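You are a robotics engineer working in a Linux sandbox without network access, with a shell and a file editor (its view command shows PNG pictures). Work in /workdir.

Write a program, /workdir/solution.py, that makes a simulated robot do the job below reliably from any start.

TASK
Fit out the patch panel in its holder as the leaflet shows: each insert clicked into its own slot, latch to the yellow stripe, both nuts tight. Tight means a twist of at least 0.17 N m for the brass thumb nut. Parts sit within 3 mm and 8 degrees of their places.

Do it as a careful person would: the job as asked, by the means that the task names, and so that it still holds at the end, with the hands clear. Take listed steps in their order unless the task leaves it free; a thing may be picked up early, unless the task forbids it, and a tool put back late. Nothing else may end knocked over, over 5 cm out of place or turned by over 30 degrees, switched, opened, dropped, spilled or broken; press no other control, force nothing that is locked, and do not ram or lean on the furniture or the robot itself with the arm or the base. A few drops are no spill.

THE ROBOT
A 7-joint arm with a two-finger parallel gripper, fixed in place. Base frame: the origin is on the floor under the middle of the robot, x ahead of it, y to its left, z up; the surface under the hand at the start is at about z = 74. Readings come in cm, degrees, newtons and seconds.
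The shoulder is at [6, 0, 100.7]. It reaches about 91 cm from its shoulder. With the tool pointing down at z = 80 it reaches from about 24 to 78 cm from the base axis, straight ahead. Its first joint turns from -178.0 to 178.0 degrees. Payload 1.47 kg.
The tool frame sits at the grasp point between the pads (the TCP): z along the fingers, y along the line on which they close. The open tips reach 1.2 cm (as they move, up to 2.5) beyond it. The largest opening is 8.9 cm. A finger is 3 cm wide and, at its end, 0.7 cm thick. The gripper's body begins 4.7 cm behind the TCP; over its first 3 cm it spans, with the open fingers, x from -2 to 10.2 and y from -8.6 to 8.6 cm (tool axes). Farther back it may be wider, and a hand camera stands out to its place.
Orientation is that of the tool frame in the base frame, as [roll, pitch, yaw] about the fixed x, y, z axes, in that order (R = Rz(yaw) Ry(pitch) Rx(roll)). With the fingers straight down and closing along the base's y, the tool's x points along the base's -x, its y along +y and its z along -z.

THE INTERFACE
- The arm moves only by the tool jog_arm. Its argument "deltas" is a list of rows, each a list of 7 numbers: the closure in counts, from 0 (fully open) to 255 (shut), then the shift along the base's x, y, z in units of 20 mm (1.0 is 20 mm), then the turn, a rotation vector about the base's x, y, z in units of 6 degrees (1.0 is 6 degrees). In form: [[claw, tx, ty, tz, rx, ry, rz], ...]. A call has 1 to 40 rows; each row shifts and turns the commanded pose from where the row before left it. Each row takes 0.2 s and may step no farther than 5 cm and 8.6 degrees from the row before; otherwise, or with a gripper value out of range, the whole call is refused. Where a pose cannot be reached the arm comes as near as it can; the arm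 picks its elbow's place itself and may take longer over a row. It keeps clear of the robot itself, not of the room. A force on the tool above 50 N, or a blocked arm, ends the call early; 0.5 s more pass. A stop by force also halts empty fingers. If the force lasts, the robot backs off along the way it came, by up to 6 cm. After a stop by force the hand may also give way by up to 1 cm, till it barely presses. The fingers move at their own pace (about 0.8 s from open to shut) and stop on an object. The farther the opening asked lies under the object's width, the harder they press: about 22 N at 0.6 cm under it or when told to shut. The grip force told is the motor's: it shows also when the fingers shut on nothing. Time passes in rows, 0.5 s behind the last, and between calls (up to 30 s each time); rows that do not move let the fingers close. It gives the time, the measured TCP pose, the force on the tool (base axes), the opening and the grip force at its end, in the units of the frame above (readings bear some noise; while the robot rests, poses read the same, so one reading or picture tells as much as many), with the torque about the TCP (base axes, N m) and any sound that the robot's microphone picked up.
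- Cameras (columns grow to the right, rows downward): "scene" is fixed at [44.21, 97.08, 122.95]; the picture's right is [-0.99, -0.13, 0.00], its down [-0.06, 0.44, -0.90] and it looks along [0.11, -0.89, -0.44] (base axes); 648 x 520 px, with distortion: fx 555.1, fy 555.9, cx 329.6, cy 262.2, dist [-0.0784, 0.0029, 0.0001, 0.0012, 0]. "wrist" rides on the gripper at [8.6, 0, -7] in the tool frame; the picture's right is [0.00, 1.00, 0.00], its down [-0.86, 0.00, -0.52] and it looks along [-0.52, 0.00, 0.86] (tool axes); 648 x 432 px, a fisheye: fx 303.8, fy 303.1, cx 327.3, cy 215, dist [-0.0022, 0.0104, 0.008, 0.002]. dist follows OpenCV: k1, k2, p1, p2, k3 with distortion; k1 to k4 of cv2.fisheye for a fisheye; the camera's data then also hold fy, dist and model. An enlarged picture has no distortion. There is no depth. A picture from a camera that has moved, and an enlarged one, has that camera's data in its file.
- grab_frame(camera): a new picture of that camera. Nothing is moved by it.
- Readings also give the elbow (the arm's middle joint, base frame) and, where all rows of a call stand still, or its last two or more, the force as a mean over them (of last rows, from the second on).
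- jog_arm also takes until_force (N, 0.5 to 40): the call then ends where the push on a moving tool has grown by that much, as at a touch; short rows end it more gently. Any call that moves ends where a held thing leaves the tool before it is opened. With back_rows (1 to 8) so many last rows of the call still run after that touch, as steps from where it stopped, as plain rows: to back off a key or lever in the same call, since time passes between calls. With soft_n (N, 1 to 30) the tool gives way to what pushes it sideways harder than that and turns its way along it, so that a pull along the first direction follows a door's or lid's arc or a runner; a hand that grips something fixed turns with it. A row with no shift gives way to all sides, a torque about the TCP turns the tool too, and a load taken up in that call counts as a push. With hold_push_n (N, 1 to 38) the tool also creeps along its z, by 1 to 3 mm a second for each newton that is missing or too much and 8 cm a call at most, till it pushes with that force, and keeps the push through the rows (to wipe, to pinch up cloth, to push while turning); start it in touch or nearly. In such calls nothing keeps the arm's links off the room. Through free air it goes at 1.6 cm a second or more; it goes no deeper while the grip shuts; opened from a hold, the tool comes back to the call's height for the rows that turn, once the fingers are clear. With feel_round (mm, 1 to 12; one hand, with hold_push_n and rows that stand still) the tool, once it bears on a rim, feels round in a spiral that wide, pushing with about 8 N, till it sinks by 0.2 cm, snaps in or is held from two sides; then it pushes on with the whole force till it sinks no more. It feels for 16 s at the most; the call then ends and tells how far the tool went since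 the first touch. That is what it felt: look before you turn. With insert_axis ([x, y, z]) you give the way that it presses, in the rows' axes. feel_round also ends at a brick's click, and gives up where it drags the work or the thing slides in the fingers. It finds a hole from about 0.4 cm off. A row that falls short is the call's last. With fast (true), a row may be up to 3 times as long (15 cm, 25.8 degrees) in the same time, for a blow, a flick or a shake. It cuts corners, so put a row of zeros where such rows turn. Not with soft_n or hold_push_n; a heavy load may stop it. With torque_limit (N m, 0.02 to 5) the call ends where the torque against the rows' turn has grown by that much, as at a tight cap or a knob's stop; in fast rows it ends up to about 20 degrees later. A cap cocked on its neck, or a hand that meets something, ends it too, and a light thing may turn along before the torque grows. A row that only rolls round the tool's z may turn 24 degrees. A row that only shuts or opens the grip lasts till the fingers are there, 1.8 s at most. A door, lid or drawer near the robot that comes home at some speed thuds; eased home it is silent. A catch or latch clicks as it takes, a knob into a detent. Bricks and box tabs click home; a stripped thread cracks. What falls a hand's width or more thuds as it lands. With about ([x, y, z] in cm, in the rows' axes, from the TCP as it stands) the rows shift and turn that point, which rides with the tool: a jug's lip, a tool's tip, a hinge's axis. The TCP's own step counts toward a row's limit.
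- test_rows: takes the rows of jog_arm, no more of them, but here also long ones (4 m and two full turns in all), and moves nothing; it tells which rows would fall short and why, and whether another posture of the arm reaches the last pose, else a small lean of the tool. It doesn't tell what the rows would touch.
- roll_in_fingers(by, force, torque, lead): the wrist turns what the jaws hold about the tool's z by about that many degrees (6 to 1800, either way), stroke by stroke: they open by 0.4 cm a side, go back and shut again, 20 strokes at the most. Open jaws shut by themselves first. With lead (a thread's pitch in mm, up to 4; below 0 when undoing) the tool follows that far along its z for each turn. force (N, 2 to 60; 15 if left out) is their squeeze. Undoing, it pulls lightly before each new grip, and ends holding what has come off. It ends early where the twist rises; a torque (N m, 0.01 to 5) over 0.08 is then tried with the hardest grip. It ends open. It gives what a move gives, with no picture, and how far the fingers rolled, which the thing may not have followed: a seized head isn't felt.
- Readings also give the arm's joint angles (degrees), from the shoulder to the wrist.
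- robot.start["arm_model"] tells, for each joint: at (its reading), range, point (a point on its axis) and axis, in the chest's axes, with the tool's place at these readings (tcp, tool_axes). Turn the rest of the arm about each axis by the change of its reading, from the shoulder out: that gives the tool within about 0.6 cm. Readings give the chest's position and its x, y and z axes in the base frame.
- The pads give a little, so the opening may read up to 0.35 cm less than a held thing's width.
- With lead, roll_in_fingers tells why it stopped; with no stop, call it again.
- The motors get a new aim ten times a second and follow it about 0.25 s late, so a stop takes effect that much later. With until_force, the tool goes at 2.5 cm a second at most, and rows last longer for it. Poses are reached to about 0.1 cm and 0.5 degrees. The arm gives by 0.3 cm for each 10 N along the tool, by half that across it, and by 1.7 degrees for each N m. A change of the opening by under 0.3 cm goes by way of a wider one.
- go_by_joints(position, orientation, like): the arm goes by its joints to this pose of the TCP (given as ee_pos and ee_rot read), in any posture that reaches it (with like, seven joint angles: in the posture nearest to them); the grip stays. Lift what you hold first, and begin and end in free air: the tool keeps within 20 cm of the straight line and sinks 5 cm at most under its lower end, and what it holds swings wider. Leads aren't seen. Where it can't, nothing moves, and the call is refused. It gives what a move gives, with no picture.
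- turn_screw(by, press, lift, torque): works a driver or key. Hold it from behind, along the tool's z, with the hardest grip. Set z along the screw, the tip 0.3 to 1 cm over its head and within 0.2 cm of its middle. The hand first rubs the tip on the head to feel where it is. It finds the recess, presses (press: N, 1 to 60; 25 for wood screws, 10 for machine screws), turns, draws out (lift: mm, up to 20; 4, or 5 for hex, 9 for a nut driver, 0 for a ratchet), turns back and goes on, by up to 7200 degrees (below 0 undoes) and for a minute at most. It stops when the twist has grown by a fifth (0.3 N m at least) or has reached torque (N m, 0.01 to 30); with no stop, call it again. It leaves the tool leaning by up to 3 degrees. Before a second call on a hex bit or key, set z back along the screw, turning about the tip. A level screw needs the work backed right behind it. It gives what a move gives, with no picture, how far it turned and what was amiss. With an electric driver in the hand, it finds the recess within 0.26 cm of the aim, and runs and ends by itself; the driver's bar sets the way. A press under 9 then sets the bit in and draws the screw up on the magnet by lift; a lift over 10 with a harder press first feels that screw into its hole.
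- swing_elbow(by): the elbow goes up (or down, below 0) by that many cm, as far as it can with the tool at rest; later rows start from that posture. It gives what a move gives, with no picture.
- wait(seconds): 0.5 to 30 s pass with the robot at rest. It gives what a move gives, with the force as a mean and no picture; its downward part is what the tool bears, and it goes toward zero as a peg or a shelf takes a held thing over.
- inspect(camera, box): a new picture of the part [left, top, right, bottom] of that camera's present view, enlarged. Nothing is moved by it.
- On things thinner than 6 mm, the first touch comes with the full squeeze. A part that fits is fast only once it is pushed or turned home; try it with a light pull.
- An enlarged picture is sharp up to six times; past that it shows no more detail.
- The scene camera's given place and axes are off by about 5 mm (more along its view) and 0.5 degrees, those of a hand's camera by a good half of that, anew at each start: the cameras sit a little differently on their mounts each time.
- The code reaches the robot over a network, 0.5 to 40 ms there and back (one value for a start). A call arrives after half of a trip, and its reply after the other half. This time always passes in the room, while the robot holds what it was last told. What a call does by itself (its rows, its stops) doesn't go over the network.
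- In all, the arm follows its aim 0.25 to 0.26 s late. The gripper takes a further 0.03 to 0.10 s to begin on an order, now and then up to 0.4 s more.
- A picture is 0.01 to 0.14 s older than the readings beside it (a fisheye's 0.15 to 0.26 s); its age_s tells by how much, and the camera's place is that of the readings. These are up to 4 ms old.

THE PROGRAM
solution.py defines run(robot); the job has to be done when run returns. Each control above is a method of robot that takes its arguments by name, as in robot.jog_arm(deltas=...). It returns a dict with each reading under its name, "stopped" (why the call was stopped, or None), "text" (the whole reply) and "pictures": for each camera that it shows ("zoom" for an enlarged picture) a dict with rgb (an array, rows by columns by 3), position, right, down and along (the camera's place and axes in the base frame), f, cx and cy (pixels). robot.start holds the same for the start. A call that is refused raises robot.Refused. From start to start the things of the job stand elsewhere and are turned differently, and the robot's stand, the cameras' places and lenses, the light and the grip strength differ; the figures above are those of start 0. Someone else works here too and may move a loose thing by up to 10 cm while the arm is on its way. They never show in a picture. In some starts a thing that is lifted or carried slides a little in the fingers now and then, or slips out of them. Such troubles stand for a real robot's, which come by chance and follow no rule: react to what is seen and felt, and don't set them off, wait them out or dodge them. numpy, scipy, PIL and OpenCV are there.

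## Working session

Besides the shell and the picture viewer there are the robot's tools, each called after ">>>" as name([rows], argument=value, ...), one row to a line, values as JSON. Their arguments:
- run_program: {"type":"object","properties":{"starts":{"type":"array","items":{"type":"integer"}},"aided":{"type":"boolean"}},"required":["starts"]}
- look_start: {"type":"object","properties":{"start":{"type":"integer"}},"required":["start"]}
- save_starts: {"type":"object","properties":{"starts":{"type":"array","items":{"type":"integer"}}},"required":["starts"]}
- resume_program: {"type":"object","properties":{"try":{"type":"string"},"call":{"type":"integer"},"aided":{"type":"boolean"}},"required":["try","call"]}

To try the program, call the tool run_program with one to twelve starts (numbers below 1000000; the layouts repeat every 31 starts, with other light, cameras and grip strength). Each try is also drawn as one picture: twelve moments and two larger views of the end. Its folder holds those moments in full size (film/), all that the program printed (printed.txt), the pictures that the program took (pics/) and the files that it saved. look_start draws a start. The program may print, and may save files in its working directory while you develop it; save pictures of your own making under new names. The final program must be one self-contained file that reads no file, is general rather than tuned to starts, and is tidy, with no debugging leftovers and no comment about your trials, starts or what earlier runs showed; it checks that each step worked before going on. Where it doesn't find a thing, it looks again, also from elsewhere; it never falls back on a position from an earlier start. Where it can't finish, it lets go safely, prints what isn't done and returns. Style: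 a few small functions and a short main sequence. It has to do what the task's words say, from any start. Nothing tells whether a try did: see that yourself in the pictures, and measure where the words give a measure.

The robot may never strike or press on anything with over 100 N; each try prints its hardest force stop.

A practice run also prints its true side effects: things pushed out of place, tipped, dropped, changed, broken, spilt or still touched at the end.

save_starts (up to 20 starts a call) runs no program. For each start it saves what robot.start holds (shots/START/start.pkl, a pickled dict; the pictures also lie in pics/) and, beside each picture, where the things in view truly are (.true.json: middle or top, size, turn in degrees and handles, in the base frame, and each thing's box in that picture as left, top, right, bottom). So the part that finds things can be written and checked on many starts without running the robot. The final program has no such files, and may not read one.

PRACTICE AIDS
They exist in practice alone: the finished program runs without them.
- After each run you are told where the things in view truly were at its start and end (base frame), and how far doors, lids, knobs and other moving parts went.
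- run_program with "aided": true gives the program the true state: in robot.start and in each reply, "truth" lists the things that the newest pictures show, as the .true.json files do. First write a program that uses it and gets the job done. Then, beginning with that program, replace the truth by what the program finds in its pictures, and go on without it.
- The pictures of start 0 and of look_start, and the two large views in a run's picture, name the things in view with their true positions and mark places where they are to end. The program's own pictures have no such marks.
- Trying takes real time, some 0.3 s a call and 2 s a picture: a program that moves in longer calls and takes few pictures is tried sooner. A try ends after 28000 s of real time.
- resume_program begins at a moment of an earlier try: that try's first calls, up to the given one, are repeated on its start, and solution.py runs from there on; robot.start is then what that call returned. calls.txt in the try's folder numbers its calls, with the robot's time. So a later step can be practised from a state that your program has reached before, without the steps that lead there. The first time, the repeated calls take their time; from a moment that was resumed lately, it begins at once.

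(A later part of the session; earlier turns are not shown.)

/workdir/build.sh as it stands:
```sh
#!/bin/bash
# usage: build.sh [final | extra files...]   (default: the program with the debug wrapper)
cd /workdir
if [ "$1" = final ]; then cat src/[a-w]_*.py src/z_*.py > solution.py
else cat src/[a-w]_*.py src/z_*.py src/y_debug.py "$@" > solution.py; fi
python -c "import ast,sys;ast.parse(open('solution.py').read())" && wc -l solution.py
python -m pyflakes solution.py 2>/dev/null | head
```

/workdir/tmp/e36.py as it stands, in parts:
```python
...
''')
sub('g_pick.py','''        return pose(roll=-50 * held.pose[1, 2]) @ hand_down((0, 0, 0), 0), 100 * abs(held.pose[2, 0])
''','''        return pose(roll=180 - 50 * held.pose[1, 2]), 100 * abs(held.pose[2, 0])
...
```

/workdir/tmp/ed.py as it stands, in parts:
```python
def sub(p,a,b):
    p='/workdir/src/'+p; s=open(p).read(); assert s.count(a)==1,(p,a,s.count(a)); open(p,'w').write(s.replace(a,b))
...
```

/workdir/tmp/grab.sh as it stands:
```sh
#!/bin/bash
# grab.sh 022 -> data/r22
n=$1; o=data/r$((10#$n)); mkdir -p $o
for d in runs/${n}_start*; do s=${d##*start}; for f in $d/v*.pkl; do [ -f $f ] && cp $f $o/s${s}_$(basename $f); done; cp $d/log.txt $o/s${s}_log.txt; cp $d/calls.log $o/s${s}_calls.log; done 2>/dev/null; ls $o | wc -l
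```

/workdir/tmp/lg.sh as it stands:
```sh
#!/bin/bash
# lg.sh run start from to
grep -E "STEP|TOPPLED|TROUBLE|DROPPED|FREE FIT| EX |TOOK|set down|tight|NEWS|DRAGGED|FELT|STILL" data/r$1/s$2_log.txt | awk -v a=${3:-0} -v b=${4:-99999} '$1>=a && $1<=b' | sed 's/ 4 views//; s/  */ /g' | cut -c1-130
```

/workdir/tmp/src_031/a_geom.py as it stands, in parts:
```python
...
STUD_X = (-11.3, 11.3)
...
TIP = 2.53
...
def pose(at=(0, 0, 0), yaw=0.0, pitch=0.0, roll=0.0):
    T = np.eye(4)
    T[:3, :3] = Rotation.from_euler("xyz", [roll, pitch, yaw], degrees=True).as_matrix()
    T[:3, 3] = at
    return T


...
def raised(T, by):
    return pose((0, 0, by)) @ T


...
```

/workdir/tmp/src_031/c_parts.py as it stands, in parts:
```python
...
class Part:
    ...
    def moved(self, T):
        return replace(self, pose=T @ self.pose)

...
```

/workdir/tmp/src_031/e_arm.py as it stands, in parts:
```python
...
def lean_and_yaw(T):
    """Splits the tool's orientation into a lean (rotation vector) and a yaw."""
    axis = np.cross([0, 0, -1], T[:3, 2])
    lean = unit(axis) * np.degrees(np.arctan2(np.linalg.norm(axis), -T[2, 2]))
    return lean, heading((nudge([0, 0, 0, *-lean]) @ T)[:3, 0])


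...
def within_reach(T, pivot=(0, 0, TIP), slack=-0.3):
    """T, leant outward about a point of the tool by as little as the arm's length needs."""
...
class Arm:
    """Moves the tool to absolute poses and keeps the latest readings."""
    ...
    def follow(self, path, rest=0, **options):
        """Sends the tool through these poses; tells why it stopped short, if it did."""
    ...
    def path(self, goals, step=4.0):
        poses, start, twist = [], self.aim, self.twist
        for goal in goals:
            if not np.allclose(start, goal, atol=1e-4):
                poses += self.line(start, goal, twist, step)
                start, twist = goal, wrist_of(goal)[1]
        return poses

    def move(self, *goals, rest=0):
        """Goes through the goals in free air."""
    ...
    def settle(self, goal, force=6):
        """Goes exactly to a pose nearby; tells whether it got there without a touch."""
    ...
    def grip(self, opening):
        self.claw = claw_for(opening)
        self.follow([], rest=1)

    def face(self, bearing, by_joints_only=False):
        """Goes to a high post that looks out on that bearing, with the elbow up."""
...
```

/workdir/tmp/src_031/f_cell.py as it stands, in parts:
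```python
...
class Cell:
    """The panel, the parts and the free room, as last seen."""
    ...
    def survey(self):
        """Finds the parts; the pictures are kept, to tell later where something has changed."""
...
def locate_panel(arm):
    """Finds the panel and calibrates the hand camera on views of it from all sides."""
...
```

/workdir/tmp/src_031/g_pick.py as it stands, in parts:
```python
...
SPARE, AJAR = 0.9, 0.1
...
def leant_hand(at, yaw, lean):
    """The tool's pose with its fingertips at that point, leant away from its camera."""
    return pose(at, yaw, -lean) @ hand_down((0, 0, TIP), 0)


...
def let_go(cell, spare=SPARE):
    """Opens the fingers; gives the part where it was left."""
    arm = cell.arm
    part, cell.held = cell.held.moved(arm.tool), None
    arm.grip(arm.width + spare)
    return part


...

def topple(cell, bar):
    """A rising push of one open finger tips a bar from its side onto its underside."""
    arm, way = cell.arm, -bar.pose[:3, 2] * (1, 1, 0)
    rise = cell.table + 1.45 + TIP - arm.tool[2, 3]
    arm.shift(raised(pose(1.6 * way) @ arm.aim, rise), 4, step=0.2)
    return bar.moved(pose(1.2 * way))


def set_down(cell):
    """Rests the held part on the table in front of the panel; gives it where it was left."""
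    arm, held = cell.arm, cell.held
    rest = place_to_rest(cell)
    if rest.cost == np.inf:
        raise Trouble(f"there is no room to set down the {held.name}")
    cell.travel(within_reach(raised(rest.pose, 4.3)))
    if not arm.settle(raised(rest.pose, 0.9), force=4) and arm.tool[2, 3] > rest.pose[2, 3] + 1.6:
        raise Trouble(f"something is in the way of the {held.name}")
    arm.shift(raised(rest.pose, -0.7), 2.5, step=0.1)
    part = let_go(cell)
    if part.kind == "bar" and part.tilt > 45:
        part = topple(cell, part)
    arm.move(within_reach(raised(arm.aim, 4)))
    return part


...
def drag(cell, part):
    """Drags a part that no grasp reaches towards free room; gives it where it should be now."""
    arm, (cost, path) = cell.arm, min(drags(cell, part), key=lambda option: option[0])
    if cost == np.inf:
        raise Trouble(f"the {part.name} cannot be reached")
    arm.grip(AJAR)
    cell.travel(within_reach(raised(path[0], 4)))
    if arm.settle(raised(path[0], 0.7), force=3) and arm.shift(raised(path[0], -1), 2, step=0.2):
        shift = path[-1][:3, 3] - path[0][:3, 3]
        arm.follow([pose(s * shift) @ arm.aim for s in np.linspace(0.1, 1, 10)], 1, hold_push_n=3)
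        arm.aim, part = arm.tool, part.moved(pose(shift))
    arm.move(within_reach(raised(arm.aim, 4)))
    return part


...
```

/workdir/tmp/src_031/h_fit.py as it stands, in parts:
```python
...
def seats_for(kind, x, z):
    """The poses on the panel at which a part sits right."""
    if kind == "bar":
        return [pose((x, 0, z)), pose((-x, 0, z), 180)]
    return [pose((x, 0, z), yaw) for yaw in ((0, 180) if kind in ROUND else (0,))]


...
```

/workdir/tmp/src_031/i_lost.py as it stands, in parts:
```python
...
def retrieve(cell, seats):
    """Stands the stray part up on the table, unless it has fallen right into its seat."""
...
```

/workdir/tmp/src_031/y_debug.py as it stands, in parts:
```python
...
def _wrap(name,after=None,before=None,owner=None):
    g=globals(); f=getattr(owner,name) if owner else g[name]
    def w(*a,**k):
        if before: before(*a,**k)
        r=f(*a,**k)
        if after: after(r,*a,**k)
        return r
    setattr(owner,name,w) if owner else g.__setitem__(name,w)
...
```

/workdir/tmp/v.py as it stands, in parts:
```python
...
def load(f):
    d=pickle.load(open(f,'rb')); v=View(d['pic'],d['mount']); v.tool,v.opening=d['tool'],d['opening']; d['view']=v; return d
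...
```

```bash
cd /workdir && cat > tmp/x_top.py <<'EOF'

# ---- practice only: resumed with the bar on its side
def _bar(): return [(t['centre'],t.get('tilt')) for t in _G['truth'] if 'cable bar' in t['name']]
_wrap('topple',lambda r,c,p:print('toppled',_bar(),c.arm.reply['stopped'],c.arm.force),lambda c,p:print('before topple',_bar(),p.tilt,c.arm.width))
def _run(robot):
    rep=robot.jog_arm(deltas=[[100,0,0,1,0,0,0]]*3+[[100,0,0,0,0,0,0]]*3)
    pic=robot.grab_frame(camera='wrist')
    robot.start={**rep,'pictures':pic['pictures']}
    arm=Arm(robot); arm.claw=0; arm.face(10); 
    robot.start={**arm.reply,'pictures':robot.grab_frame(camera='wrist')['pictures']}
    arm=Arm(robot)
    cell=locate_panel(arm); cell.survey(); seats=seats_for('bar',STUD_X[0],3.6)
    print([p.name for p in cell.loose],_bar())
    cell.loose=[p for p in cell.loose if p.kind!='bar']
    cell.stray=Part('bar',cell.panel@pose((1.6-11.3,-20.7,-2.2)))
    retrieve(cell,seats)
    print('retrieved',_bar())
EOF
./build.sh tmp/x_top.py; sed -n 205,214p runs/029_start214/calls.txt | cut -c1-160
```

```text
1791 solution.py
205 481.1 s jog_arm
206 482.0 s jog_arm
207 482.9 s jog_arm
208 485.0 s jog_arm
209 486.0 s jog_arm
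210 486.7 s jog_arm
211 492.7 s jog_arm
212 494.2 s jog_arm
213 494.2 s inspect
214 504.7 s jog_arm
```

>>> resume_program(try="029_start214", call=212, aided=true)

```text
start 214: the program crashed; ended at 974 s after 156 calls; force stops 0; side effects: none; picture: runs/032_start214/film.png
truly, at the start (base frame, cm): cable bar middle [47.8, 8.3, 74.5], turned -1.0 degrees; long spacer middle [54.8, 33.2, 75.8], turned -98.0 degrees; long spacer middle [53.6, -12.0, 75.8], turned -91.0 degrees; blue keystone jack middle [42.4, 2.7, 75.6], turned 76.0 degrees; yellow keystone jack middle [60.4, 13.0, 75.6], turned -89.0 degrees; blank insert middle [71.6, -23.5, 75.2], turned 112.0 degrees; red keystone jack middle [42.6, 20.5, 75.6], turned 156.0 degrees; green keystone jack middle [70.5, -9.6, 75.6], turned -128.0 degrees; white keystone jack middle [53.0, 15.0, 75.6], turned 134.0 degrees; blank insert middle [66.3, 29.1, 75.2], turned 77.0 degrees; orange keystone jack middle [55.9, 25.4, 75.6], turned 13.0 degrees; brass thumb nut middle [50.2, 40.0, 74.7], turned -167.0 degrees; brass thumb nut middle [59.5, -6.7, 74.7], turned -150.0 degrees
truly, at the end (base frame, cm): cable bar middle [47.3, 9.6, 74.7], turned 3.0 degrees; long spacer middle [67.5, 22.3, 78.0], turned -160.0 degrees; long spacer middle [67.6, -0.4, 78.0], turned -45.0 degrees; blue keystone jack middle [42.4, 2.7, 75.6], turned 76.0 degrees; yellow keystone jack middle [60.4, 13.0, 75.6], turned -89.0 degrees; blank insert middle [71.6, -23.5, 75.2], turned 112.0 degrees; red keystone jack middle [42.6, 20.5, 75.6], turned 156.0 degrees; green keystone jack middle [70.5, -9.6, 75.6], turned -128.0 degrees; white keystone jack middle [53.0, 15.0, 75.6], turned 134.0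 degrees; blank insert middle [66.3, 29.1, 75.2], turned 77.0 degrees; orange keystone jack middle [55.9, 25.4, 75.6], turned 13.0 degrees; brass thumb nut middle [50.2, 40.0, 74.7], turned -167.0 degrees; brass thumb nut middle [64.5, -8.3, 74.7], turned -148.0 degrees; first bench bullet lead socket middle [78.7, -37.5, 75.0], turned -90.0 degrees; second orange patch plug latch middle [70.5, -36.9, 75.0], turned to -0.0 degrees (shut 0.0, open 8.0); first orange patch plug latch middle [70.5, -27.7, 75.0], turned to -0.0 degrees (shut 0.0, open 8.0)
truly, parts that move: first orange patch plug latch turns from 0 (shut) to 8 (open) degrees: -0 at the start, -0 to -0 on the way, -0 at the end; second orange patch plug latch turns from 0 (shut) to 8 (open) degrees: -0 at the start, -0 to -0 on the way, -0 at the end; first white patch plug latch turns from 0 (shut) to 8 (open) degrees: -0 at the start, -0 to -0 on the way, -0 at the end
['blue jack', 'nut', 'green jack', 'blank', 'white jack', 'yellow jack', 'red jack', 'orange jack', 'blank', 'nut'] [([47.3, 9.6, 74.7], 90)]
calls 156 sim 974.5 real 1070 cpu 177 MB 321
Traceback (most recent call last):
  File "solution.py", line 1773, in run
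    try: _run(_Robot(robot))
         ~~~~^^^^^^^^^^^^^^^
  File "solution.py", line 1790, in _run
    retrieve(cell,seats)
    ~~~~~~~~^^^^^^^^^^^^
  File "solution.py", line 1645, in retrieve
    part = cell.stray = track_down(cell, seats)
                        ~~~~~~~~~~^^^^^^^^^^^^^
  File "solution.py", line 1616, in track_down
    raise Trouble(f"the {stray.name} is nowhere to be seen")
<run_path>.Trouble: the bar is nowhere to be seen
```

```bash
cd /workdir && tmp/grab.sh 032; tmp/lg.sh 32 214 | head -30; ls runs/032_start214/*.pkl | head -30
```

```text
57
 50 611 EX [-9.7, -20.7] None None
 53 627 NEWS [0.0, -20.0] []
 61 648 EX [-9.7, -20.7] None None
 64 664 NEWS [-21.0, -20.0] []
 67 668 NEWS [0.0, 0.0] []
 70 673 NEWS [-21.0, 0.0] [[-1.6, 17.0]]
 79 700 EX [-1.6, 17.0] None None
 82 714 NEWS [21.0, -20.0] [[18.5, 9.6]]
 91 739 EX [18.5, 9.6] None None
 94 753 NEWS [-27.0, 12.0] [[-7.6, 31.1]]
 103 782 EX [-7.6, 31.1] None None
 106 799 NEWS [21.0, 0.0] [[46.9, 1.1], [16.1, 28.9]]
 115 828 EX [16.1, 28.9] None None
 124 860 FREE FIT [47.3, -8.4, 1.3] tilt 94 m 0.37 w 175
 124 860 EX [46.9, 1.1] None None
 127 875 NEWS [27.0, 12.0] [[53.7, 14.1], [46.6, 9.2]]
 136 900 EX [46.6, 9.2] None None
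 144 931 EX [53.7, 14.1] None None
 147 946 NEWS [42.0, -10.0] [[48.1, 18.3]]
 156 974 EX [48.1, 18.3] None None
 156 974 TROUBLE the bar is nowhere to be seen
runs/032_start214/v0035_001_look.pkl
runs/032_start214/v0035_002_look.pkl
runs/032_start214/v0035_003_look.pkl
runs/032_start214/v0035_004_look.pkl
runs/032_start214/v0035_005_look.pkl
runs/032_start214/v0035_006_look.pkl
runs/032_start214/v0050_007_near.pkl
runs/032_start214/v0050_008_near.pkl
runs/032_start214/v0050_009_near.pkl
runs/032_start214/v0050_010_near.pkl
runs/032_start214/v0053_011_again.pkl
runs/032_start214/v0061_012_near.pkl
runs/032_start214/v0061_013_near.pkl
runs/032_start214/v0061_014_near.pkl
runs/032_start214/v0061_015_near.pkl
runs/032_start214/v0064_016_again.pkl
runs/032_start214/v0067_017_again.pkl
runs/032_start214/v0070_018_again.pkl
runs/032_start214/v0079_019_near.pkl
runs/032_start214/v0079_020_near.pkl
runs/032_start214/v0079_021_near.pkl
runs/032_start214/v0079_022_near.pkl
runs/032_start214/v0082_023_again.pkl
runs/032_start214/v0091_024_near.pkl
runs/032_start214/v0091_025_near.pkl
runs/032_start214/v0091_026_near.pkl
runs/032_start214/v0091_027_near.pkl
runs/032_start214/v0094_028_again.pkl
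runs/032_start214/v0103_029_near.pkl
runs/032_start214/v0103_030_near.pkl
```

```bash
cd /workdir && cat > tmp/x_top.py <<'EOF'

# ---- practice only: resumed with the bar on its side
def _bar(): return [(t['centre'],t.get('tilt')) for t in _G['truth'] if 'cable bar' in t['name']]
_wrap('topple',lambda r,c,p:print('toppled',_bar(),c.arm.reply['stopped'],c.arm.force),lambda c,p:print('before topple',_bar(),p.tilt,c.arm.width))
def _run(robot):
    rep=robot.jog_arm(deltas=[[100,0,0,1,0,0,0]]*3+[[100,0,0,0,0,0,0]]*3)
    pic=robot.grab_frame(camera='wrist')
    robot.start={**rep,'pictures':pic['pictures']}
    arm=Arm(robot); arm.claw=0; arm.face(10); 
    robot.start={**arm.reply,'pictures':robot.grab_frame(camera='wrist')['pictures']}
    arm=Arm(robot)
    cell=locate_panel(arm); cell.survey(); seats=seats_for('bar',STUD_X[0],3.6)
    print([p.name for p in cell.loose],_bar())
    cell.loose=[p for p in cell.loose if p.kind!='bar']
    cell.stray=Part('bar',cell.panel@pose((1.1,-9.3,-2.2),-90))
    retrieve(cell,seats)
    print('retrieved',_bar())
EOF
./build.sh tmp/x_top.py; grep -n "landmark" src/c_parts.py | head
```

```text
1791 solution.py
157:    def landmark(self):
381:        hints = [self.view.project(part.landmark) for part in expected]
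```

>>> resume_program(try="029_start214", call=212, aided=true)

```text
start 214: the program crashed; ended at 1035 s after 220 calls; force stops 0; side effects: none; picture: runs/033_start214/film.png
truly, at the start (base frame, cm): cable bar middle [47.8, 8.3, 74.5], turned -1.0 degrees; long spacer middle [54.8, 33.2, 75.8], turned -98.0 degrees; long spacer middle [53.6, -12.0, 75.8], turned -91.0 degrees; blue keystone jack middle [42.4, 2.7, 75.6], turned 76.0 degrees; yellow keystone jack middle [60.4, 13.0, 75.6], turned -89.0 degrees; blank insert middle [71.6, -23.5, 75.2], turned 112.0 degrees; red keystone jack middle [42.6, 20.5, 75.6], turned 156.0 degrees; green keystone jack middle [70.5, -9.6, 75.6], turned -128.0 degrees; white keystone jack middle [53.0, 15.0, 75.6], turned 134.0 degrees; blank insert middle [66.3, 29.1, 75.2], turned 77.0 degrees; orange keystone jack middle [55.9, 25.4, 75.6], turned 13.0 degrees; brass thumb nut middle [50.2, 40.0, 74.7], turned -167.0 degrees; brass thumb nut middle [59.5, -6.7, 74.7], turned -150.0 degrees
truly, at the end (base frame, cm): cable bar middle [46.8, 7.3, 74.7], turned 0.0 degrees; long spacer middle [67.5, 22.3, 78.0], turned -160.0 degrees; long spacer middle [67.6, -0.4, 78.0], turned -45.0 degrees; blue keystone jack middle [42.4, 2.7, 75.6], turned 76.0 degrees; yellow keystone jack middle [60.4, 13.0, 75.6], turned -89.0 degrees; blank insert middle [71.6, -23.5, 75.2], turned 112.0 degrees; red keystone jack middle [42.6, 20.5, 75.6], turned 156.0 degrees; green keystone jack middle [70.5, -9.6, 75.6], turned -128.0 degrees; white keystone jack middle [53.0, 15.0, 75.6], turned 134.0 degrees; blank insert middle [66.3, 29.1, 75.2], turned 77.0 degrees; orange keystone jack middle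 [55.9, 25.4, 75.6], turned 13.0 degrees; brass thumb nut middle [50.2, 40.0, 74.7], turned -167.0 degrees; brass thumb nut middle [64.5, -8.3, 74.7], turned -148.0 degrees; patch panel middle [67.5, 11.0, 78.6], turned -90.0 degrees; patch panel leaflet middle [88.4, 13.1, 87.3], turned -81.0 degrees
truly, parts that move: first orange patch plug latch turns from 0 (shut) to 8 (open) degrees: -0 at the start, -0 to -0 on the way, -0 at the end
['blue jack', 'nut', 'green jack', 'blank', 'yellow jack', 'white jack', 'red jack', 'orange jack', 'blank', 'nut'] [([47.3, 9.6, 74.7], 90)]
before topple [([46.6, 8.0, 74.7], 90)] 89.80001150839038 2.04
toppled [([46.7, 7.2, 74.7], 90)] None [-0.1 -0.3 -0.2]
before topple [([46.8, 7.9, 74.7], 90)] 90.1999987815266 2.03
toppled [([46.8, 7.3, 74.7], 90)] None [-1.3  0.   0.6]
before topple [([46.8, 7.8, 74.7], 90)] 89.80000000000001 2.05
toppled [([46.8, 7.3, 74.7], 90)] None [-0.9 -0.4 -0.4]
before topple [([46.7, 8.0, 74.7], 90)] 90.19999969538142 2.03
toppled [([46.7, 7.4, 74.7], 90)] None [ 0.2 -0.5  0.1]
before topple [([46.9, 7.9, 74.7], 90)] 90.0 2.02
toppled [([46.9, 7.2, 74.7], 90)] None [ 0.1 -0.6  0.2]
before topple [([46.7, 7.8, 74.7], 90)] 90.00000000000001 2.05
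toppled [([46.7, 7.2, 74.7], 90)] None [-0.4  0.   0.4]
before topple [([46.8, 7.9, 74.7], 90)] 90.0 2.05
toppled [([46.8, 7.3, 74.7], 90)] None [-0.4 -0.2 -0.4]
calls 220 sim 1034.5 real 647 cpu 178 MB 289
Traceback (most recent call last):
  File "solution.py", line 1773, in run
    try: _run(_Robot(robot))
         ~~~~^^^^^^^^^^^^^^^
  File "solution.py", line 1790, in _run
    retrieve(cell,seats)
    ~~~~~~~~^^^^^^^^^^^^
  File "solution.py", line 1655, in retrieve
    raise Trouble(f"the {cell.stray.name} could not be stood up")
<run_path>.Trouble: the bar could not be stood up
```

```bash
cd /workdir; tmp/grab.sh 033; grep -n "bar" src/c_parts.py | head -30; sed -n 1,110p src/c_parts.py
```

```text
36
80:# Each part stands on its origin; an insert's latch is at +y; the bar's origin is one hole.
92:    "bar": Blocks([box((-1, 23.6), 0.7, (0, 1))], [circle(0.35, 1, x) for x in (0, 22.6)]),
158:        """The point by which the part is found: its middle, or the bar's hole."""
159:        return place(self.pose, (0, 0, 0.5)) if self.kind == "bar" else self.middle
217:        """How well a part, or the bar's end, fits at T when shifted by each of the offsets."""
301:        self.bare = np.linalg.norm(self.tints, axis=-1) < 0.04
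302:        odd = cv2.morphologyEx(np.uint8(~self.bare), cv2.MORPH_CLOSE, np.ones((5, 5)))
319:        if kind == "bar":
329:        if part.kind == "bar":
364:        """Whether a part, or the bar's end, would lie in plain view."""
397:               "bar": range(0, 360, 6)}
398:LEAST_MATCH = {"jack": 0.33, "blank": 0.41, "spacer": 0.4, "nut": 0.5, "bar": 0.4}
401:           "nut": ["yellow", "orange"], "bar": ["grey", "white"]}
# ---------------------------------------------------------------- the parts' shapes

SPACING = 0.12


def segment(a, b):
    """Points along an edge, each with the edge's direction; short edges get fewer."""
    a, b = np.array(a, float), np.array(b, float)
    length = np.linalg.norm(b - a)
    count = max(round(length * min(length, 1.1) / SPACING), 1)
    steps = (np.arange(count)[:, None] + 0.5) / count
    return np.stack([a + steps * (b - a), np.tile(unit(b - a), (count, 1))], axis=1)


def circle(radius, z, x=0.0):
    angles = np.arange(0, 2 * np.pi, SPACING / radius)
    cos, sin = np.cos(angles), np.sin(angles)
    return np.stack([np.c_[x + radius * cos, radius * sin, z + 0 * cos],
                     np.c_[-sin, cos, 0 * cos]], axis=1)


def box(x, y, z):
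    """A box's two corners; a single number is a half width."""
    return np.transpose([(-span, span) if np.isscalar(span) else span for span in (x, y, z)])


def corners(box):
    return np.array(list(product(*box.T)))


class Blocks:
    """A shape made of boxes."""

    def __init__(self, boxes, rings=()):
        self.boxes = np.array(boxes)
        self.hull = np.concatenate([corners(b) for b in boxes])
        edges = [segment(a, b) for block in boxes for a, b in combinations(corners(block), 2)
                 if np.sum(a != b) == 1]
        self.edges = np.concatenate(edges + list(rings))
        self.dots = self.edges[::4, 0]

    def outline(self, eye, every):
        """The edges that are seen from that point."""
        points = self.edges[::every, 0].T[:, None]
        rays = eye[:, None, None] - points + 1e-9
        near = (self.boxes[:, 0].T[..., None] + 0.01 - points) / rays
        far = (self.boxes[:, 1].T[..., None] - 0.01 - points) / rays
        enter, leave = np.minimum(near, far).max(axis=0), np.maximum(near, far).min(axis=0)
        return self.edges[::every][~np.any((enter < leave) & (leave > 0), axis=0)]


class Discs:
    """A round shape: discs (radius, bottom, top) on the z axis, with a hole through them."""

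    def __init__(self, hole, *discs):
        self.discs = np.array(discs)
        self.boxes = np.array([box(radius, radius, ends) for radius, *ends in discs])
        rims = np.concatenate([circle(radius, z) for radius, *ends in discs for z in ends])
        self.hull = rims[:, 0]
        self.edges = np.concatenate([rims, circle(hole, 0), circle(hole, discs[-1][2])])
        self.dots = np.concatenate([circle(radius, z)[::4, 0] for radius, low, high in discs
                                    for z in np.linspace(low, high, int(high - low) + 2)])

    def outline(self, eye, every):
        edges = [self.edges]
        for radius, low, high in self.discs[self.discs[:, 0] < np.hypot(*eye[:2])]:
            spread = np.arccos(radius / np.hypot(*eye[:2]))
            for angle in np.arctan2(eye[1], eye[0]) + np.array([-spread, spread]):
                x, y = radius * np.cos(angle), radius * np.sin(angle)
                edges.append(segment((x, y, low), (x, y, high)))
        edges = np.concatenate(edges)[::every]
        points, rays = edges[:, :1], eye - edges[:, :1] + 1e-9
        ends = np.sort((self.discs[:, 1:] + (0.01, -0.01) - points[..., 2:]) / rays[..., 2:])
        nearest = -np.sum(points[..., :2] * rays[..., :2], -1) / np.sum(rays[..., :2] ** 2, -1)
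        nearest = np.clip(nearest, ends[..., 0].clip(0), ends[..., 1])[..., None]
        radii = np.linalg.norm((points + nearest * rays)[..., :2], axis=-1)
        return edges[~np.any((radii < self.discs[:, 0] - 0.01) & (ends[..., 1] > 0), axis=1)]


# Each part stands on its origin; an insert's latch is at +y; the bar's origin is one hole.
NOSE = box(0.735, 0.815, (0, 0.9))
PORT = box(0.58, (-0.43, 0.35), (0, 0.2))
TEETH = [box(x, (y - 0.165, y + 0.165), (2.6, 3.3))
         for x in ((-0.83, -0.35), (0.35, 0.83)) for y in 0.41 * np.arange(-2, 3)]
SHAPES = {
    "jack": Blocks([NOSE, PORT, box(0.85, 1.05, (0.9, 2.6)), box(0.4, (1.05, 1.22), (0.9, 2.1)),
                    *TEETH]),
    "blank": Blocks([NOSE, box(0.85, 1.05, (0.9, 1.2)), box(0.4, (1.05, 1.22), (0.9, 1.2)),
                     box(0.7, 0.6, (1.2, 2.5))]),
    "spacer": Discs(0.37, (0.7, 0, 3.6)),
    "nut": Discs(0.33, (0.6, 0, 0.5), (1.2, 0.5, 1.4)),
    "bar": Blocks([box((-1, 23.6), 0.7, (0, 1))], [circle(0.35, 1, x) for x in (0, 22.6)]),
}
INSERT, ROUND = ("jack", "blank"), ("spacer", "nut")
PANEL = Blocks([box(14.55, 3.45, (-PANEL_HEIGHT, -1.25)), box(13.35, 2.85, (-1.25, -0.55)),
                box(12.7, 2.2, (-0.55, 0))])
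STUDS = Blocks([box((x - 0.3, x + 0.3), 0.3, (0, STUD_HEIGHT)) for x in STUD_X])
HAND = Blocks([box(5, 5, (-30, -15)), box(2.6, 5.2, (-15, -4.2)),
               box((2.6, 10.8), 1.5, (-10.5, -6.2)), box((-5.7, -2.6), 2.5, (-12, -8))])


def finger_boxes(opening):
    tip = np.interp(opening, (2.3, 3.7, 5.4, 8.9), (TIP, 2.46, 2.23, 1.24))
    return [box(x, np.sort(side * np.add((0, thick), opening / 2)), (tip - high, tip - low))
            for x, thick, low, high in ((1.5, 0.7, 0, 4.2), (0.85, 1.45, 0.95, 4.2),
                                        (1.5, 3, 4.2, 6.5), (1.5, 5, 5.8, 9)) for side in (1, -1)]


@lru_cache
def hand_shape(opening):
```

```bash
cd /workdir && tmp/lg.sh 33 214 | head -12; awk '$1>=56 && $1<=70' runs/033_start214/calls.log | cut -c1-230 | head -40; tmp/lg.sh 29 216 | grep -n -i "set down\|TOOK\| EX " | head -20
```

```text
 50 612 FREE FIT [1.3, -20.4, -1.5] tilt 91 m 0.55 w 1370
 50 612 EX [1.1, -9.3] bar ([-0.19, -0.02, 0.04], -180.0, 'tilt', 90)
 57 642 TOOK cost 8.97 lean [-0.0, -0.0, -0.0]
 64 655 set down [4.1, -21.1, -1.5] tilt 89.8 ([-0.23, -0.41, 0.02], -179.8, 'tilt', 90)
 75 677 FREE FIT [4.3, -20.8, 1.4] tilt 77 m 0.50 w 772
 75 677 EX [4.1, -9.8] bar ([-0.18, -0.05, 0.03], -179.7, 'tilt', 90)
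 80 703 TOOK cost 8.8 lean [-0.0, -0.0, -0.0]
 89 718 set down [4.2, -21.0, -1.4] tilt 90.2 ([-0.2, -0.59, 0.09], 179.8, 'tilt', 90)
 100 740 FREE FIT [3.0, -20.7, -3.3] tilt 77 m 0.38 w 921
 100 740 EX [4.3, -9.7] bar ([-0.22, -0.02, 0.03], -179.5, 'tilt', 90)
 106 766 TOOK cost 8.8 lean [-0.0, -0.0, -0.0]
 113 779 set down [4.3, -21.0, -1.5] tilt 89.8 ([-0.18, -0.69, 0.03], -179.9, 'tilt', 90)
56 640.3 jog_arm rows=2 {'until_force': 5} pos=[47.1, 9.54, 76.98] rot=[-179.9, 0.2, 3.0] F=[0.1, -0.5, 0.1] Tz=[0.03, -0.01, 0.02] w=2.01 J7=34.7  
57 641.5 jog_arm rows=1 {} pos=[47.1, 9.55, 76.98] rot=[-179.9, 0.2, 3.1] F=[0.1, -0.04, -0.05] Tz=[-0.01, -0.03, 0.0] w=0.99 J7=34.7  
58 644.7 jog_arm rows=8 {} pos=[46.53, 7.93, 81.32] rot=[-179.8, 0.1, 0.2] F=[0.29, -0.35, -0.73] Tz=[0.0, 0.01, 0.01] w=0.99 J7=26.3  
59 646.7 jog_arm rows=5 {'until_force': 4} pos=[46.61, 7.94, 77.87] rot=[-179.8, 0.0, 0.2] F=[-0.3, 1.5, -0.5] Tz=[-0.01, 0.0, 0.02] w=0.99 J7=33.3  
60 647.7 jog_arm rows=2 {'until_force': 4} pos=[46.57, 7.93, 77.97] rot=[-179.8, 0.1, 0.2] F=[-0.4, 0.6, -1.3] Tz=[-0.04, 0.0, 0.0] w=0.99 J7=33.2  
61 650.6 jog_arm rows=18 {'until_force': 2.5} pos=[46.45, 7.98, 76.96] rot=[-179.8, 0.1, 0.2] F=[0.3, 0.0, 0.9] Tz=[0.01, -0.29, 0.02] w=0.99 J7=35.0  stopped in row 12: the force on the tool changed by as much as was asked; the c
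62 651.5 jog_arm rows=1 {} pos=[46.46, 7.99, 76.97] rot=[-179.8, 0.1, 0.2] F=[0.14, -0.27, -0.05] Tz=[-0.01, -0.03, 0.02] w=2.04 J7=34.9  
63 654.3 jog_arm rows=11 {'until_force': 4} pos=[46.52, 6.4, 78.02] rot=[-179.8, 0.1, 0.2] F=[-0.1, -0.3, -0.2] Tz=[-0.01, -0.02, 0.0] w=2.04 J7=30.3  
64 655.2 jog_arm rows=2 {} pos=[46.54, 6.43, 82.0] rot=[-179.8, 0.0, 0.3] F=[-0.9, 0.4, 0.6] Tz=[0.0, 0.0, -0.01] w=2.04 J7=20.5  
65 660.3 jog_arm rows=23 {} pos=[51.41, 7.47, 104.75] rot=[-172.6, 12.9, -139.6] F=[0.1, 0.1, 0.2] Tz=[0.0, 0.0, 0.0] w=2.04 J7=112.5  
66 662.5 go_by_joints rows=0 {'position': [51.36621313067026, 7.609645601642792, 104.7], 'orientation': [-172.36925978756994, 12.952539642222357, -139.61047700304832]} pos=[51.36, 7.64, 104.73] rot=[-172.2, 12.9, -139.7] F=[-0.6, 
67 663.8 jog_arm rows=4 {} pos=[51.37, 7.64, 104.74] rot=[-172.2, 13.0, -139.7] F=[0.08, 0.05, -0.2] Tz=[-0.02, -0.04, 0.03] w=2.04 J7=146.8  
68 665.9 jog_arm rows=8 {} pos=[55.11, 5.31, 93.38] rot=[179.9, -0.1, -147.3] F=[0.27, 0.35, -0.28] Tz=[0.0, 0.0, 0.01] w=2.04 J7=154.8  
69 665.9 inspect rows=0 {'box': [186, 44, 464, 322]} pos=None rot=None F=None Tz=None w=None J7=0  
70 669.3 jog_arm rows=14 {} pos=[56.67, 9.31, 95.61] rot=[-180.0, -0.1, -67.5] F=[0.06, -0.12, -0.04] Tz=[-0.02, 0.04, -0.01] w=2.04 J7=80.4  
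3: 83 194 TROUBLE there is no room to set down the bar
4: 89 208 set down [9.0, -17.9, -1.7] tilt 0.0 ([0.1, -0.08, 0.1], -179.9, 'tilt', 0)
6: 98 224 EX [17.0, -9.9] bar ([0.03, -0.03, 0.04], -180.0, 'tilt', 0)
```

```bash
cd /workdir && cat > tmp/e1.py <<'EOF'
import sys; sys.path.insert(0,'tmp')
from ed import *
sub('g_pick.py','''def topple(cell, bar):
    """A rising push of one open finger tips a bar from its side onto its underside."""
    arm, way = cell.arm, -bar.pose[:3, 2] * (1, 1, 0)
    rise = cell.table + 1.45 + TIP - arm.tool[2, 3]
    arm.shift(raised(pose(1.6 * way) @ arm.aim, rise), 4, step=0.2)
    return bar.moved(pose(1.2 * way))
''','''def rub(arm, touch, shift):
    """Sets the fingertips on a part and draws them along; tells whether they met it."""
    met = arm.settle(raised(touch, 0.7), force=3) and arm.shift(raised(touch, -1), 2, step=0.2)
    if met:
        arm.follow([pose(s * shift) @ arm.aim for s in np.linspace(0.1, 1, 10)], 1, hold_push_n=3)
        arm.aim = arm.tool
    arm.move(within_reach(raised(arm.aim, 4)))
    return met


def topple(cell, bar):
    """Draws a bar that lies on its side under the hand over onto its underside."""
    arm, way = cell.arm, -bar.pose[:3, 2] * (1, 1, 0)
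    top = (*(bar.middle + 0.8 * way)[:2], cell.table + 1.4)
    arm.grip(AJAR)
    touch = within_reach(leant_hand(top, lean_and_yaw(arm.aim)[1], 0), slack=3)
    return bar.moved(pose(1.2 * way)) if rub(arm, touch, 1.8 * way) else bar
''')
sub('g_pick.py','''    part = let_go(cell)
    if part.kind == "bar" and part.tilt > 45:
        part = topple(cell, part)
    arm.move(within_reach(raised(arm.aim, 4)))
    return part
''','''    part = let_go(cell)
    arm.move(within_reach(raised(arm.aim, 4)))
    return topple(cell, part) if part.kind == "bar" and part.tilt > 45 else part
''')
sub('g_pick.py','''    if arm.settle(raised(path[0], 0.7), force=3) and arm.shift(raised(path[0], -1), 2, step=0.2):
        shift = path[-1][:3, 3] - path[0][:3, 3]
        arm.follow([pose(s * shift) @ arm.aim for s in np.linspace(0.1, 1, 10)], 1, hold_push_n=3)
        arm.aim, part = arm.tool, part.moved(pose(shift))
    arm.move(within_reach(raised(arm.aim, 4)))
    return part
''','''    shift = path[-1][:3, 3] - path[0][:3, 3]
    return part.moved(pose(shift)) if rub(arm, path[0], shift) else part
''')
EOF
python tmp/e1.py; cat > tmp/x_top.py <<'EOF'

# ---- practice only: resumed with the bar on its side
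def _bar(): return [(t['centre'],t.get('yaw'),t.get('tilt')) for t in _G['truth'] if 'cable bar' in t['name']]
_wrap('topple',lambda r,c,p:print('toppled',_bar(),c.arm.reply['stopped'],c.arm.force),lambda c,p:print('before topple',_bar(),p.tilt,c.arm.width))
def _run(robot):
    rep=robot.jog_arm(deltas=[[100,0,0,1,0,0,0]]*3+[[100,0,0,0,0,0,0]]*3)
    pic=robot.grab_frame(camera='wrist')
    robot.start={**rep,'pictures':pic['pictures']}
    arm=Arm(robot); arm.claw=0; arm.face(10); 
    d=_pickle.load(open('/workdir/data/r33/s214_v0035_006_look.pkl','rb'))
    arm.mount=d['mount']; cell=Cell(arm,d['panel']); cell.table_tint=d['tint']; _G['cell']=cell
    cell.loose=[Part(k,T,c) for k,T,c in d['loose'] if k!='bar']
    seats=seats_for('bar',STUD_X[0],3.6)
    cell.stray=Part('bar',cell.panel@pose((1.1,-9.3,-2.2),-90))
    try: retrieve(cell,seats)
    except Trouble as t: print(t)
    print('retrieved',_bar())
EOF
ls data/r33 | head -12; sed -n 135,175p src/c_parts.py; ./build.sh tmp/x_top.py
```

```text
s214_calls.log
s214_log.txt
s214_v0035_001_look.pkl
s214_v0035_002_look.pkl
s214_v0035_003_look.pkl
s214_v0035_004_look.pkl
s214_v0035_005_look.pkl
s214_v0035_006_look.pkl
s214_v0050_007_near.pkl
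s214_v0050_008_near.pkl
s214_v0050_009_near.pkl
s214_v0050_010_near.pkl
    colour: str = ""
    match: float = 0.0
    weight: float = 0.0
    sure: bool = False

    @property
    def name(self):
        return f"{self.colour} jack" if self.kind == "jack" else self.kind

    @property
    def shape(self):
        return SHAPES[self.kind]

    @property
    def hull(self):
        return place(self.pose, self.shape.hull)

    @property
    def middle(self):
        return place(self.pose, self.shape.hull.min(axis=0) + np.ptp(self.shape.hull, axis=0) / 2)

    @property
    def landmark(self):
        """The point by which the part is found: its middle, or the bar's hole."""
        return place(self.pose, (0, 0, 0.5)) if self.kind == "bar" else self.middle

    @property
    def tilt(self):
        return np.degrees(np.arccos(np.clip(self.pose[2, 2], -1, 1)))

    def clear_of(self, others):
        return all(np.linalg.norm(self.middle - other.middle) > 1.3 for other in others)

    def moved(self, T):
        return replace(self, pose=T @ self.pose)

    def facing(self, direction):
        """The normal of the part's side that looks most nearly in that direction."""
        along = direction @ self.pose[:3, :3]
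        keep = (1, 1, 0) if self.kind in ROUND else abs(along) == abs(along).max()
        return self.pose[:3, :3] @ unit(along * keep)
1796 solution.py
```

>>> resume_program(try="029_start214", call=212, aided=true)

```text
start 214: the program ran to its end; ended at 916 s after 197 calls; force stops 0; side effects: none; picture: runs/034_start214/film.png
truly, at the start (base frame, cm): cable bar middle [47.8, 8.3, 74.5], turned -1.0 degrees; long spacer middle [54.8, 33.2, 75.8], turned -98.0 degrees; long spacer middle [53.6, -12.0, 75.8], turned -91.0 degrees; blue keystone jack middle [42.4, 2.7, 75.6], turned 76.0 degrees; yellow keystone jack middle [60.4, 13.0, 75.6], turned -89.0 degrees; blank insert middle [71.6, -23.5, 75.2], turned 112.0 degrees; red keystone jack middle [42.6, 20.5, 75.6], turned 156.0 degrees; green keystone jack middle [70.5, -9.6, 75.6], turned -128.0 degrees; white keystone jack middle [53.0, 15.0, 75.6], turned 134.0 degrees; blank insert middle [66.3, 29.1, 75.2], turned 77.0 degrees; orange keystone jack middle [55.9, 25.4, 75.6], turned 13.0 degrees; brass thumb nut middle [50.2, 40.0, 74.7], turned -167.0 degrees; brass thumb nut middle [59.5, -6.7, 74.7], turned -150.0 degrees
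truly, at the end (base frame, cm): cable bar middle [46.8, 6.9, 74.5], turned 0.0 degrees; long spacer middle [67.5, 22.3, 78.0], turned -160.0 degrees; long spacer middle [67.6, -0.4, 78.0], turned -45.0 degrees; blue keystone jack middle [42.4, 2.7, 75.6], turned 76.0 degrees; yellow keystone jack middle [60.4, 13.0, 75.6], turned -89.0 degrees; blank insert middle [71.6, -23.5, 75.2], turned 112.0 degrees; red keystone jack middle [42.6, 20.5, 75.6], turned 156.0 degrees; green keystone jack middle [70.5, -9.6, 75.6], turned -128.0 degrees; white keystone jack middle [53.0, 15.0, 75.6], turned 134.0 degrees; blank insert middle [66.3, 29.1, 75.2], turned 77.0 degrees; orange keystone jack middle [55.9, 25.4, 75.6], turned 13.0 degrees; brass thumb nut middle [50.2, 40.0, 74.7], turned -167.0 degrees; brass thumb nut middle [64.5, -8.3, 74.7], turned -148.0 degrees; patch panel middle [67.5, 11.0, 78.6], turned -90.0 degrees; patch panel leaflet middle [88.4, 13.1, 87.3], turned -81.0 degrees; first orange patch plug middle [69.1, -27.7, 74.5], turned -90.0 degrees
before topple [([46.8, 8.0, 74.7], 0.0, 90)] 89.90001084150197 2.0
toppled [([46.7, 8.0, 74.7], 0.0, 90)] None [ 0.2 -1.1 -0.3]
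before topple [([46.8, 7.9, 74.7], 0.0, 90)] 90.10000000000001 2.0
toppled [([46.7, 8.0, 74.7], 0.0, 90)] None [ 0.1  0.1 -0.1]
before topple [([46.7, 7.9, 74.7], 0.0, 90)] 90.00000000000001 1.97
toppled [([46.7, 8.0, 74.7], 0.0, 90)] None [0.2 0.1 0.1]
before topple [([46.7, 7.8, 74.7], 0.0, 90)] 90.2 2.01
toppled [([46.8, 7.9, 74.7], 0.0, 90)] None [-0.3  1.1 -0.4]
before topple [([46.8, 7.9, 74.7], 0.0, 90)] 90.0 2.03
toppled [([46.9, 7.8, 74.7], 0.0, 90)] None [-0.2  0.8  0.1]
before topple [([46.8, 7.9, 74.7], 0.0, 90)] 90.19999969538142 2.01
toppled [([46.8, 6.9, 74.5], 0.0, 0)] None [ 0.5  0.4 -0.9]
retrieved [([46.8, 6.9, 74.5], 0.0, 0)]
calls 197 sim 916.4 real 405 cpu 93 MB 228
```

```bash
cd /workdir; awk '$1>=26 && $1<=44' runs/034_start214/calls.log | cut -c1-210 | head -40; grep -n "hold_push" runs/034_start214/calls.log | cut -c1-200; grep "set down" runs/034_start214/log.txt
```

```text
26 556.6 jog_arm rows=1 {} pos=[46.58, 7.95, 76.88] rot=[-179.9, 0.0, 0.3] F=[0.16, -0.26, 0.02] Tz=[0.0, 0.03, 0.01] w=2.0 J7=22.0  
27 557.7 jog_arm rows=2 {} pos=[46.65, 7.99, 80.93] rot=[-179.9, -0.1, 0.3] F=[-0.9, -0.4, -0.3] Tz=[0.02, 0.0, -0.03] w=2.0 J7=15.6  
28 558.8 jog_arm rows=1 {} pos=[46.65, 7.98, 80.82] rot=[-179.9, -0.1, 0.3] F=[-0.02, 0.02, -0.13] Tz=[-0.03, -0.02, -0.01] w=0.0 J7=15.8  
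29 560.5 jog_arm rows=4 {'until_force': 3} pos=[46.65, 7.13, 78.71] rot=[179.7, 0.2, 0.2] F=[0.3, -0.7, -0.5] Tz=[-0.01, 0.02, -0.03] w=0.0 J7=18.3  
30 561.4 jog_arm rows=2 {'until_force': 3} pos=[46.56, 7.16, 78.64] rot=[-179.9, -0.1, 0.3] F=[-0.5, -0.1, 0.2] Tz=[-0.02, -0.02, -0.01] w=0.0 J7=17.7  
31 563.1 jog_arm rows=10 {'until_force': 2} pos=[46.6, 7.11, 77.84] rot=[-179.9, 0.0, 0.3] F=[-0.2, -0.3, 0.7] Tz=[0.0, 0.01, -0.01] w=0.0 J7=18.9  stopped in row 6: the force on the tool changed by as much as 
32 565.8 jog_arm rows=11 {'hold_push_n': 3} pos=[46.49, 5.34, 76.94] rot=[-179.9, -0.1, 0.3] F=[0.4, 1.1, -0.2] Tz=[0.0, 0.01, 0.04] w=0.0 J7=17.3  
33 566.9 jog_arm rows=2 {} pos=[46.68, 5.37, 80.86] rot=[-179.9, -0.1, 0.3] F=[0.2, -1.1, -0.3] Tz=[-0.01, -0.02, -0.03] w=0.0 J7=11.3  
34 572.0 jog_arm rows=23 {} pos=[51.55, 7.65, 104.86] rot=[-172.6, 12.7, -139.7] F=[-0.2, -0.1, -0.1] Tz=[0.0, -0.01, 0.0] w=0.0 J7=132.5  
35 573.6 go_by_joints rows=0 {'position': [51.37635311981844, 7.5489454591713026, 104.7], 'orientation': [-172.36925978756997, 12.95253964222237, -139.68713036661134]} pos=[51.35, 7.54, 104.66] rot=[-172.4, 12.
36 574.9 jog_arm rows=4 {} pos=[51.34, 7.54, 104.69] rot=[-172.4, 12.9, -139.8] F=[-0.11, -0.09, 0.04] Tz=[-0.01, -0.03, 0.0] w=0.0 J7=146.7  
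37 577.1 jog_arm rows=8 {} pos=[55.21, 5.02, 93.41] rot=[-179.8, -0.1, -147.6] F=[0.24, -0.24, -0.56] Tz=[0.0, -0.01, 0.02] w=0.0 J7=154.9  
38 577.1 inspect rows=0 {'box': [189, 45, 467, 323]} pos=None rot=None F=None Tz=None w=None J7=0  
39 580.5 jog_arm rows=14 {} pos=[56.85, 9.38, 95.46] rot=[180.0, -0.1, -67.5] F=[0.0, -0.06, 0.05] Tz=[0.0, -0.03, 0.01] w=0.0 J7=80.7  
40 580.5 inspect rows=0 {'box': [188, 0, 466, 278]} pos=None rot=None F=None Tz=None w=None J7=0  
41 583.9 jog_arm rows=14 {} pos=[61.17, 7.28, 93.44] rot=[-179.9, -0.1, 7.3] F=[0.05, 0.08, 0.01] Tz=[-0.02, 0.0, 0.02] w=0.0 J7=5.8  
42 583.9 inspect rows=0 {'box': [189, 46, 467, 324]} pos=None rot=None F=None Tz=None w=None J7=0  
43 588.0 jog_arm rows=18 {} pos=[57.94, 6.88, 94.83] rot=[180.0, 0.2, 117.4] F=[-0.07, -0.11, 0.27] Tz=[0.03, 0.0, 0.03] w=0.0 J7=-102.6  
44 588.0 inspect rows=0 {'box': [187, 7, 465, 285]} pos=None rot=None F=None Tz=None w=None J7=0  
40:32 565.8 jog_arm rows=11 {'hold_push_n': 3} pos=[46.49, 5.34, 76.94] rot=[-179.9, -0.1, 0.3] F=[0.4, 1.1, -0.2] Tz=[0.0, 0.01, 0.04] w=0.0 J7=17.3  
75:61 632.2 jog_arm rows=11 {'hold_push_n': 3} pos=[46.69, 5.31, 77.0] rot=[-180.0, 0.0, 0.3] F=[0.2, -0.2, -0.4] Tz=[0.01, 0.01, 0.02] w=0.01 J7=16.7  
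114:93 698.1 jog_arm rows=11 {'hold_push_n': 3} pos=[46.58, 5.29, 76.95] rot=[-179.8, 0.4, 0.2] F=[-0.4, 0.2, -0.3] Tz=[-0.02, -0.03, -0.02] w=0.01 J7=16.3  
151:124 763.3 jog_arm rows=11 {'hold_push_n': 3} pos=[46.55, 5.24, 76.9] rot=[-179.9, 0.3, 0.0] F=[-0.7, -0.4, 1.4] Tz=[-0.02, 0.01, -0.02] w=0.01 J7=16.6  
188:155 829.7 jog_arm rows=11 {'hold_push_n': 3} pos=[46.71, 5.31, 77.03] rot=[-179.7, 0.1, 0.3] F=[-0.8, -0.1, -0.9] Tz=[0.03, 0.03, 0.02] w=0.0 J7=16.8  
224:185 894.4 jog_arm rows=11 {'hold_push_n': 3} pos=[46.6, 5.34, 77.03] rot=[-179.7, -0.3, 0.4] F=[0.4, 1.0, -0.2] Tz=[0.03, -0.01, -0.01] w=0.01 J7=16.9  
  33   567  set down [4.2, -21.0, -1.5] tilt 89.9 ([-0.1, -1.25, -0.0], -179.7, 'tilt', 90)
  62   633  set down [4.2, -20.9, -1.5] tilt 90.1 ([-0.06, -1.26, 0.03], -179.6, 'tilt', 90)
  94   699  set down [4.2, -21.0, -1.5] tilt 90.0 ([-0.16, -1.29, 0.02], -179.8, 'tilt', 90)
 125   764  set down [4.3, -21.0, -1.5] tilt 90.2 ([-0.26, -1.27, 0.05], 179.9, 'tilt', 90)
 156   831  set down [4.3, -20.9, -1.5] tilt 90.0 ([-0.23, -1.15, 0.06], -179.6, 'tilt', 90)
 186   895  set down [4.2, -21.0, -1.5] tilt 90.2 ([-0.2, -0.22, 0.22], -179.6, 'tilt', 0)
```

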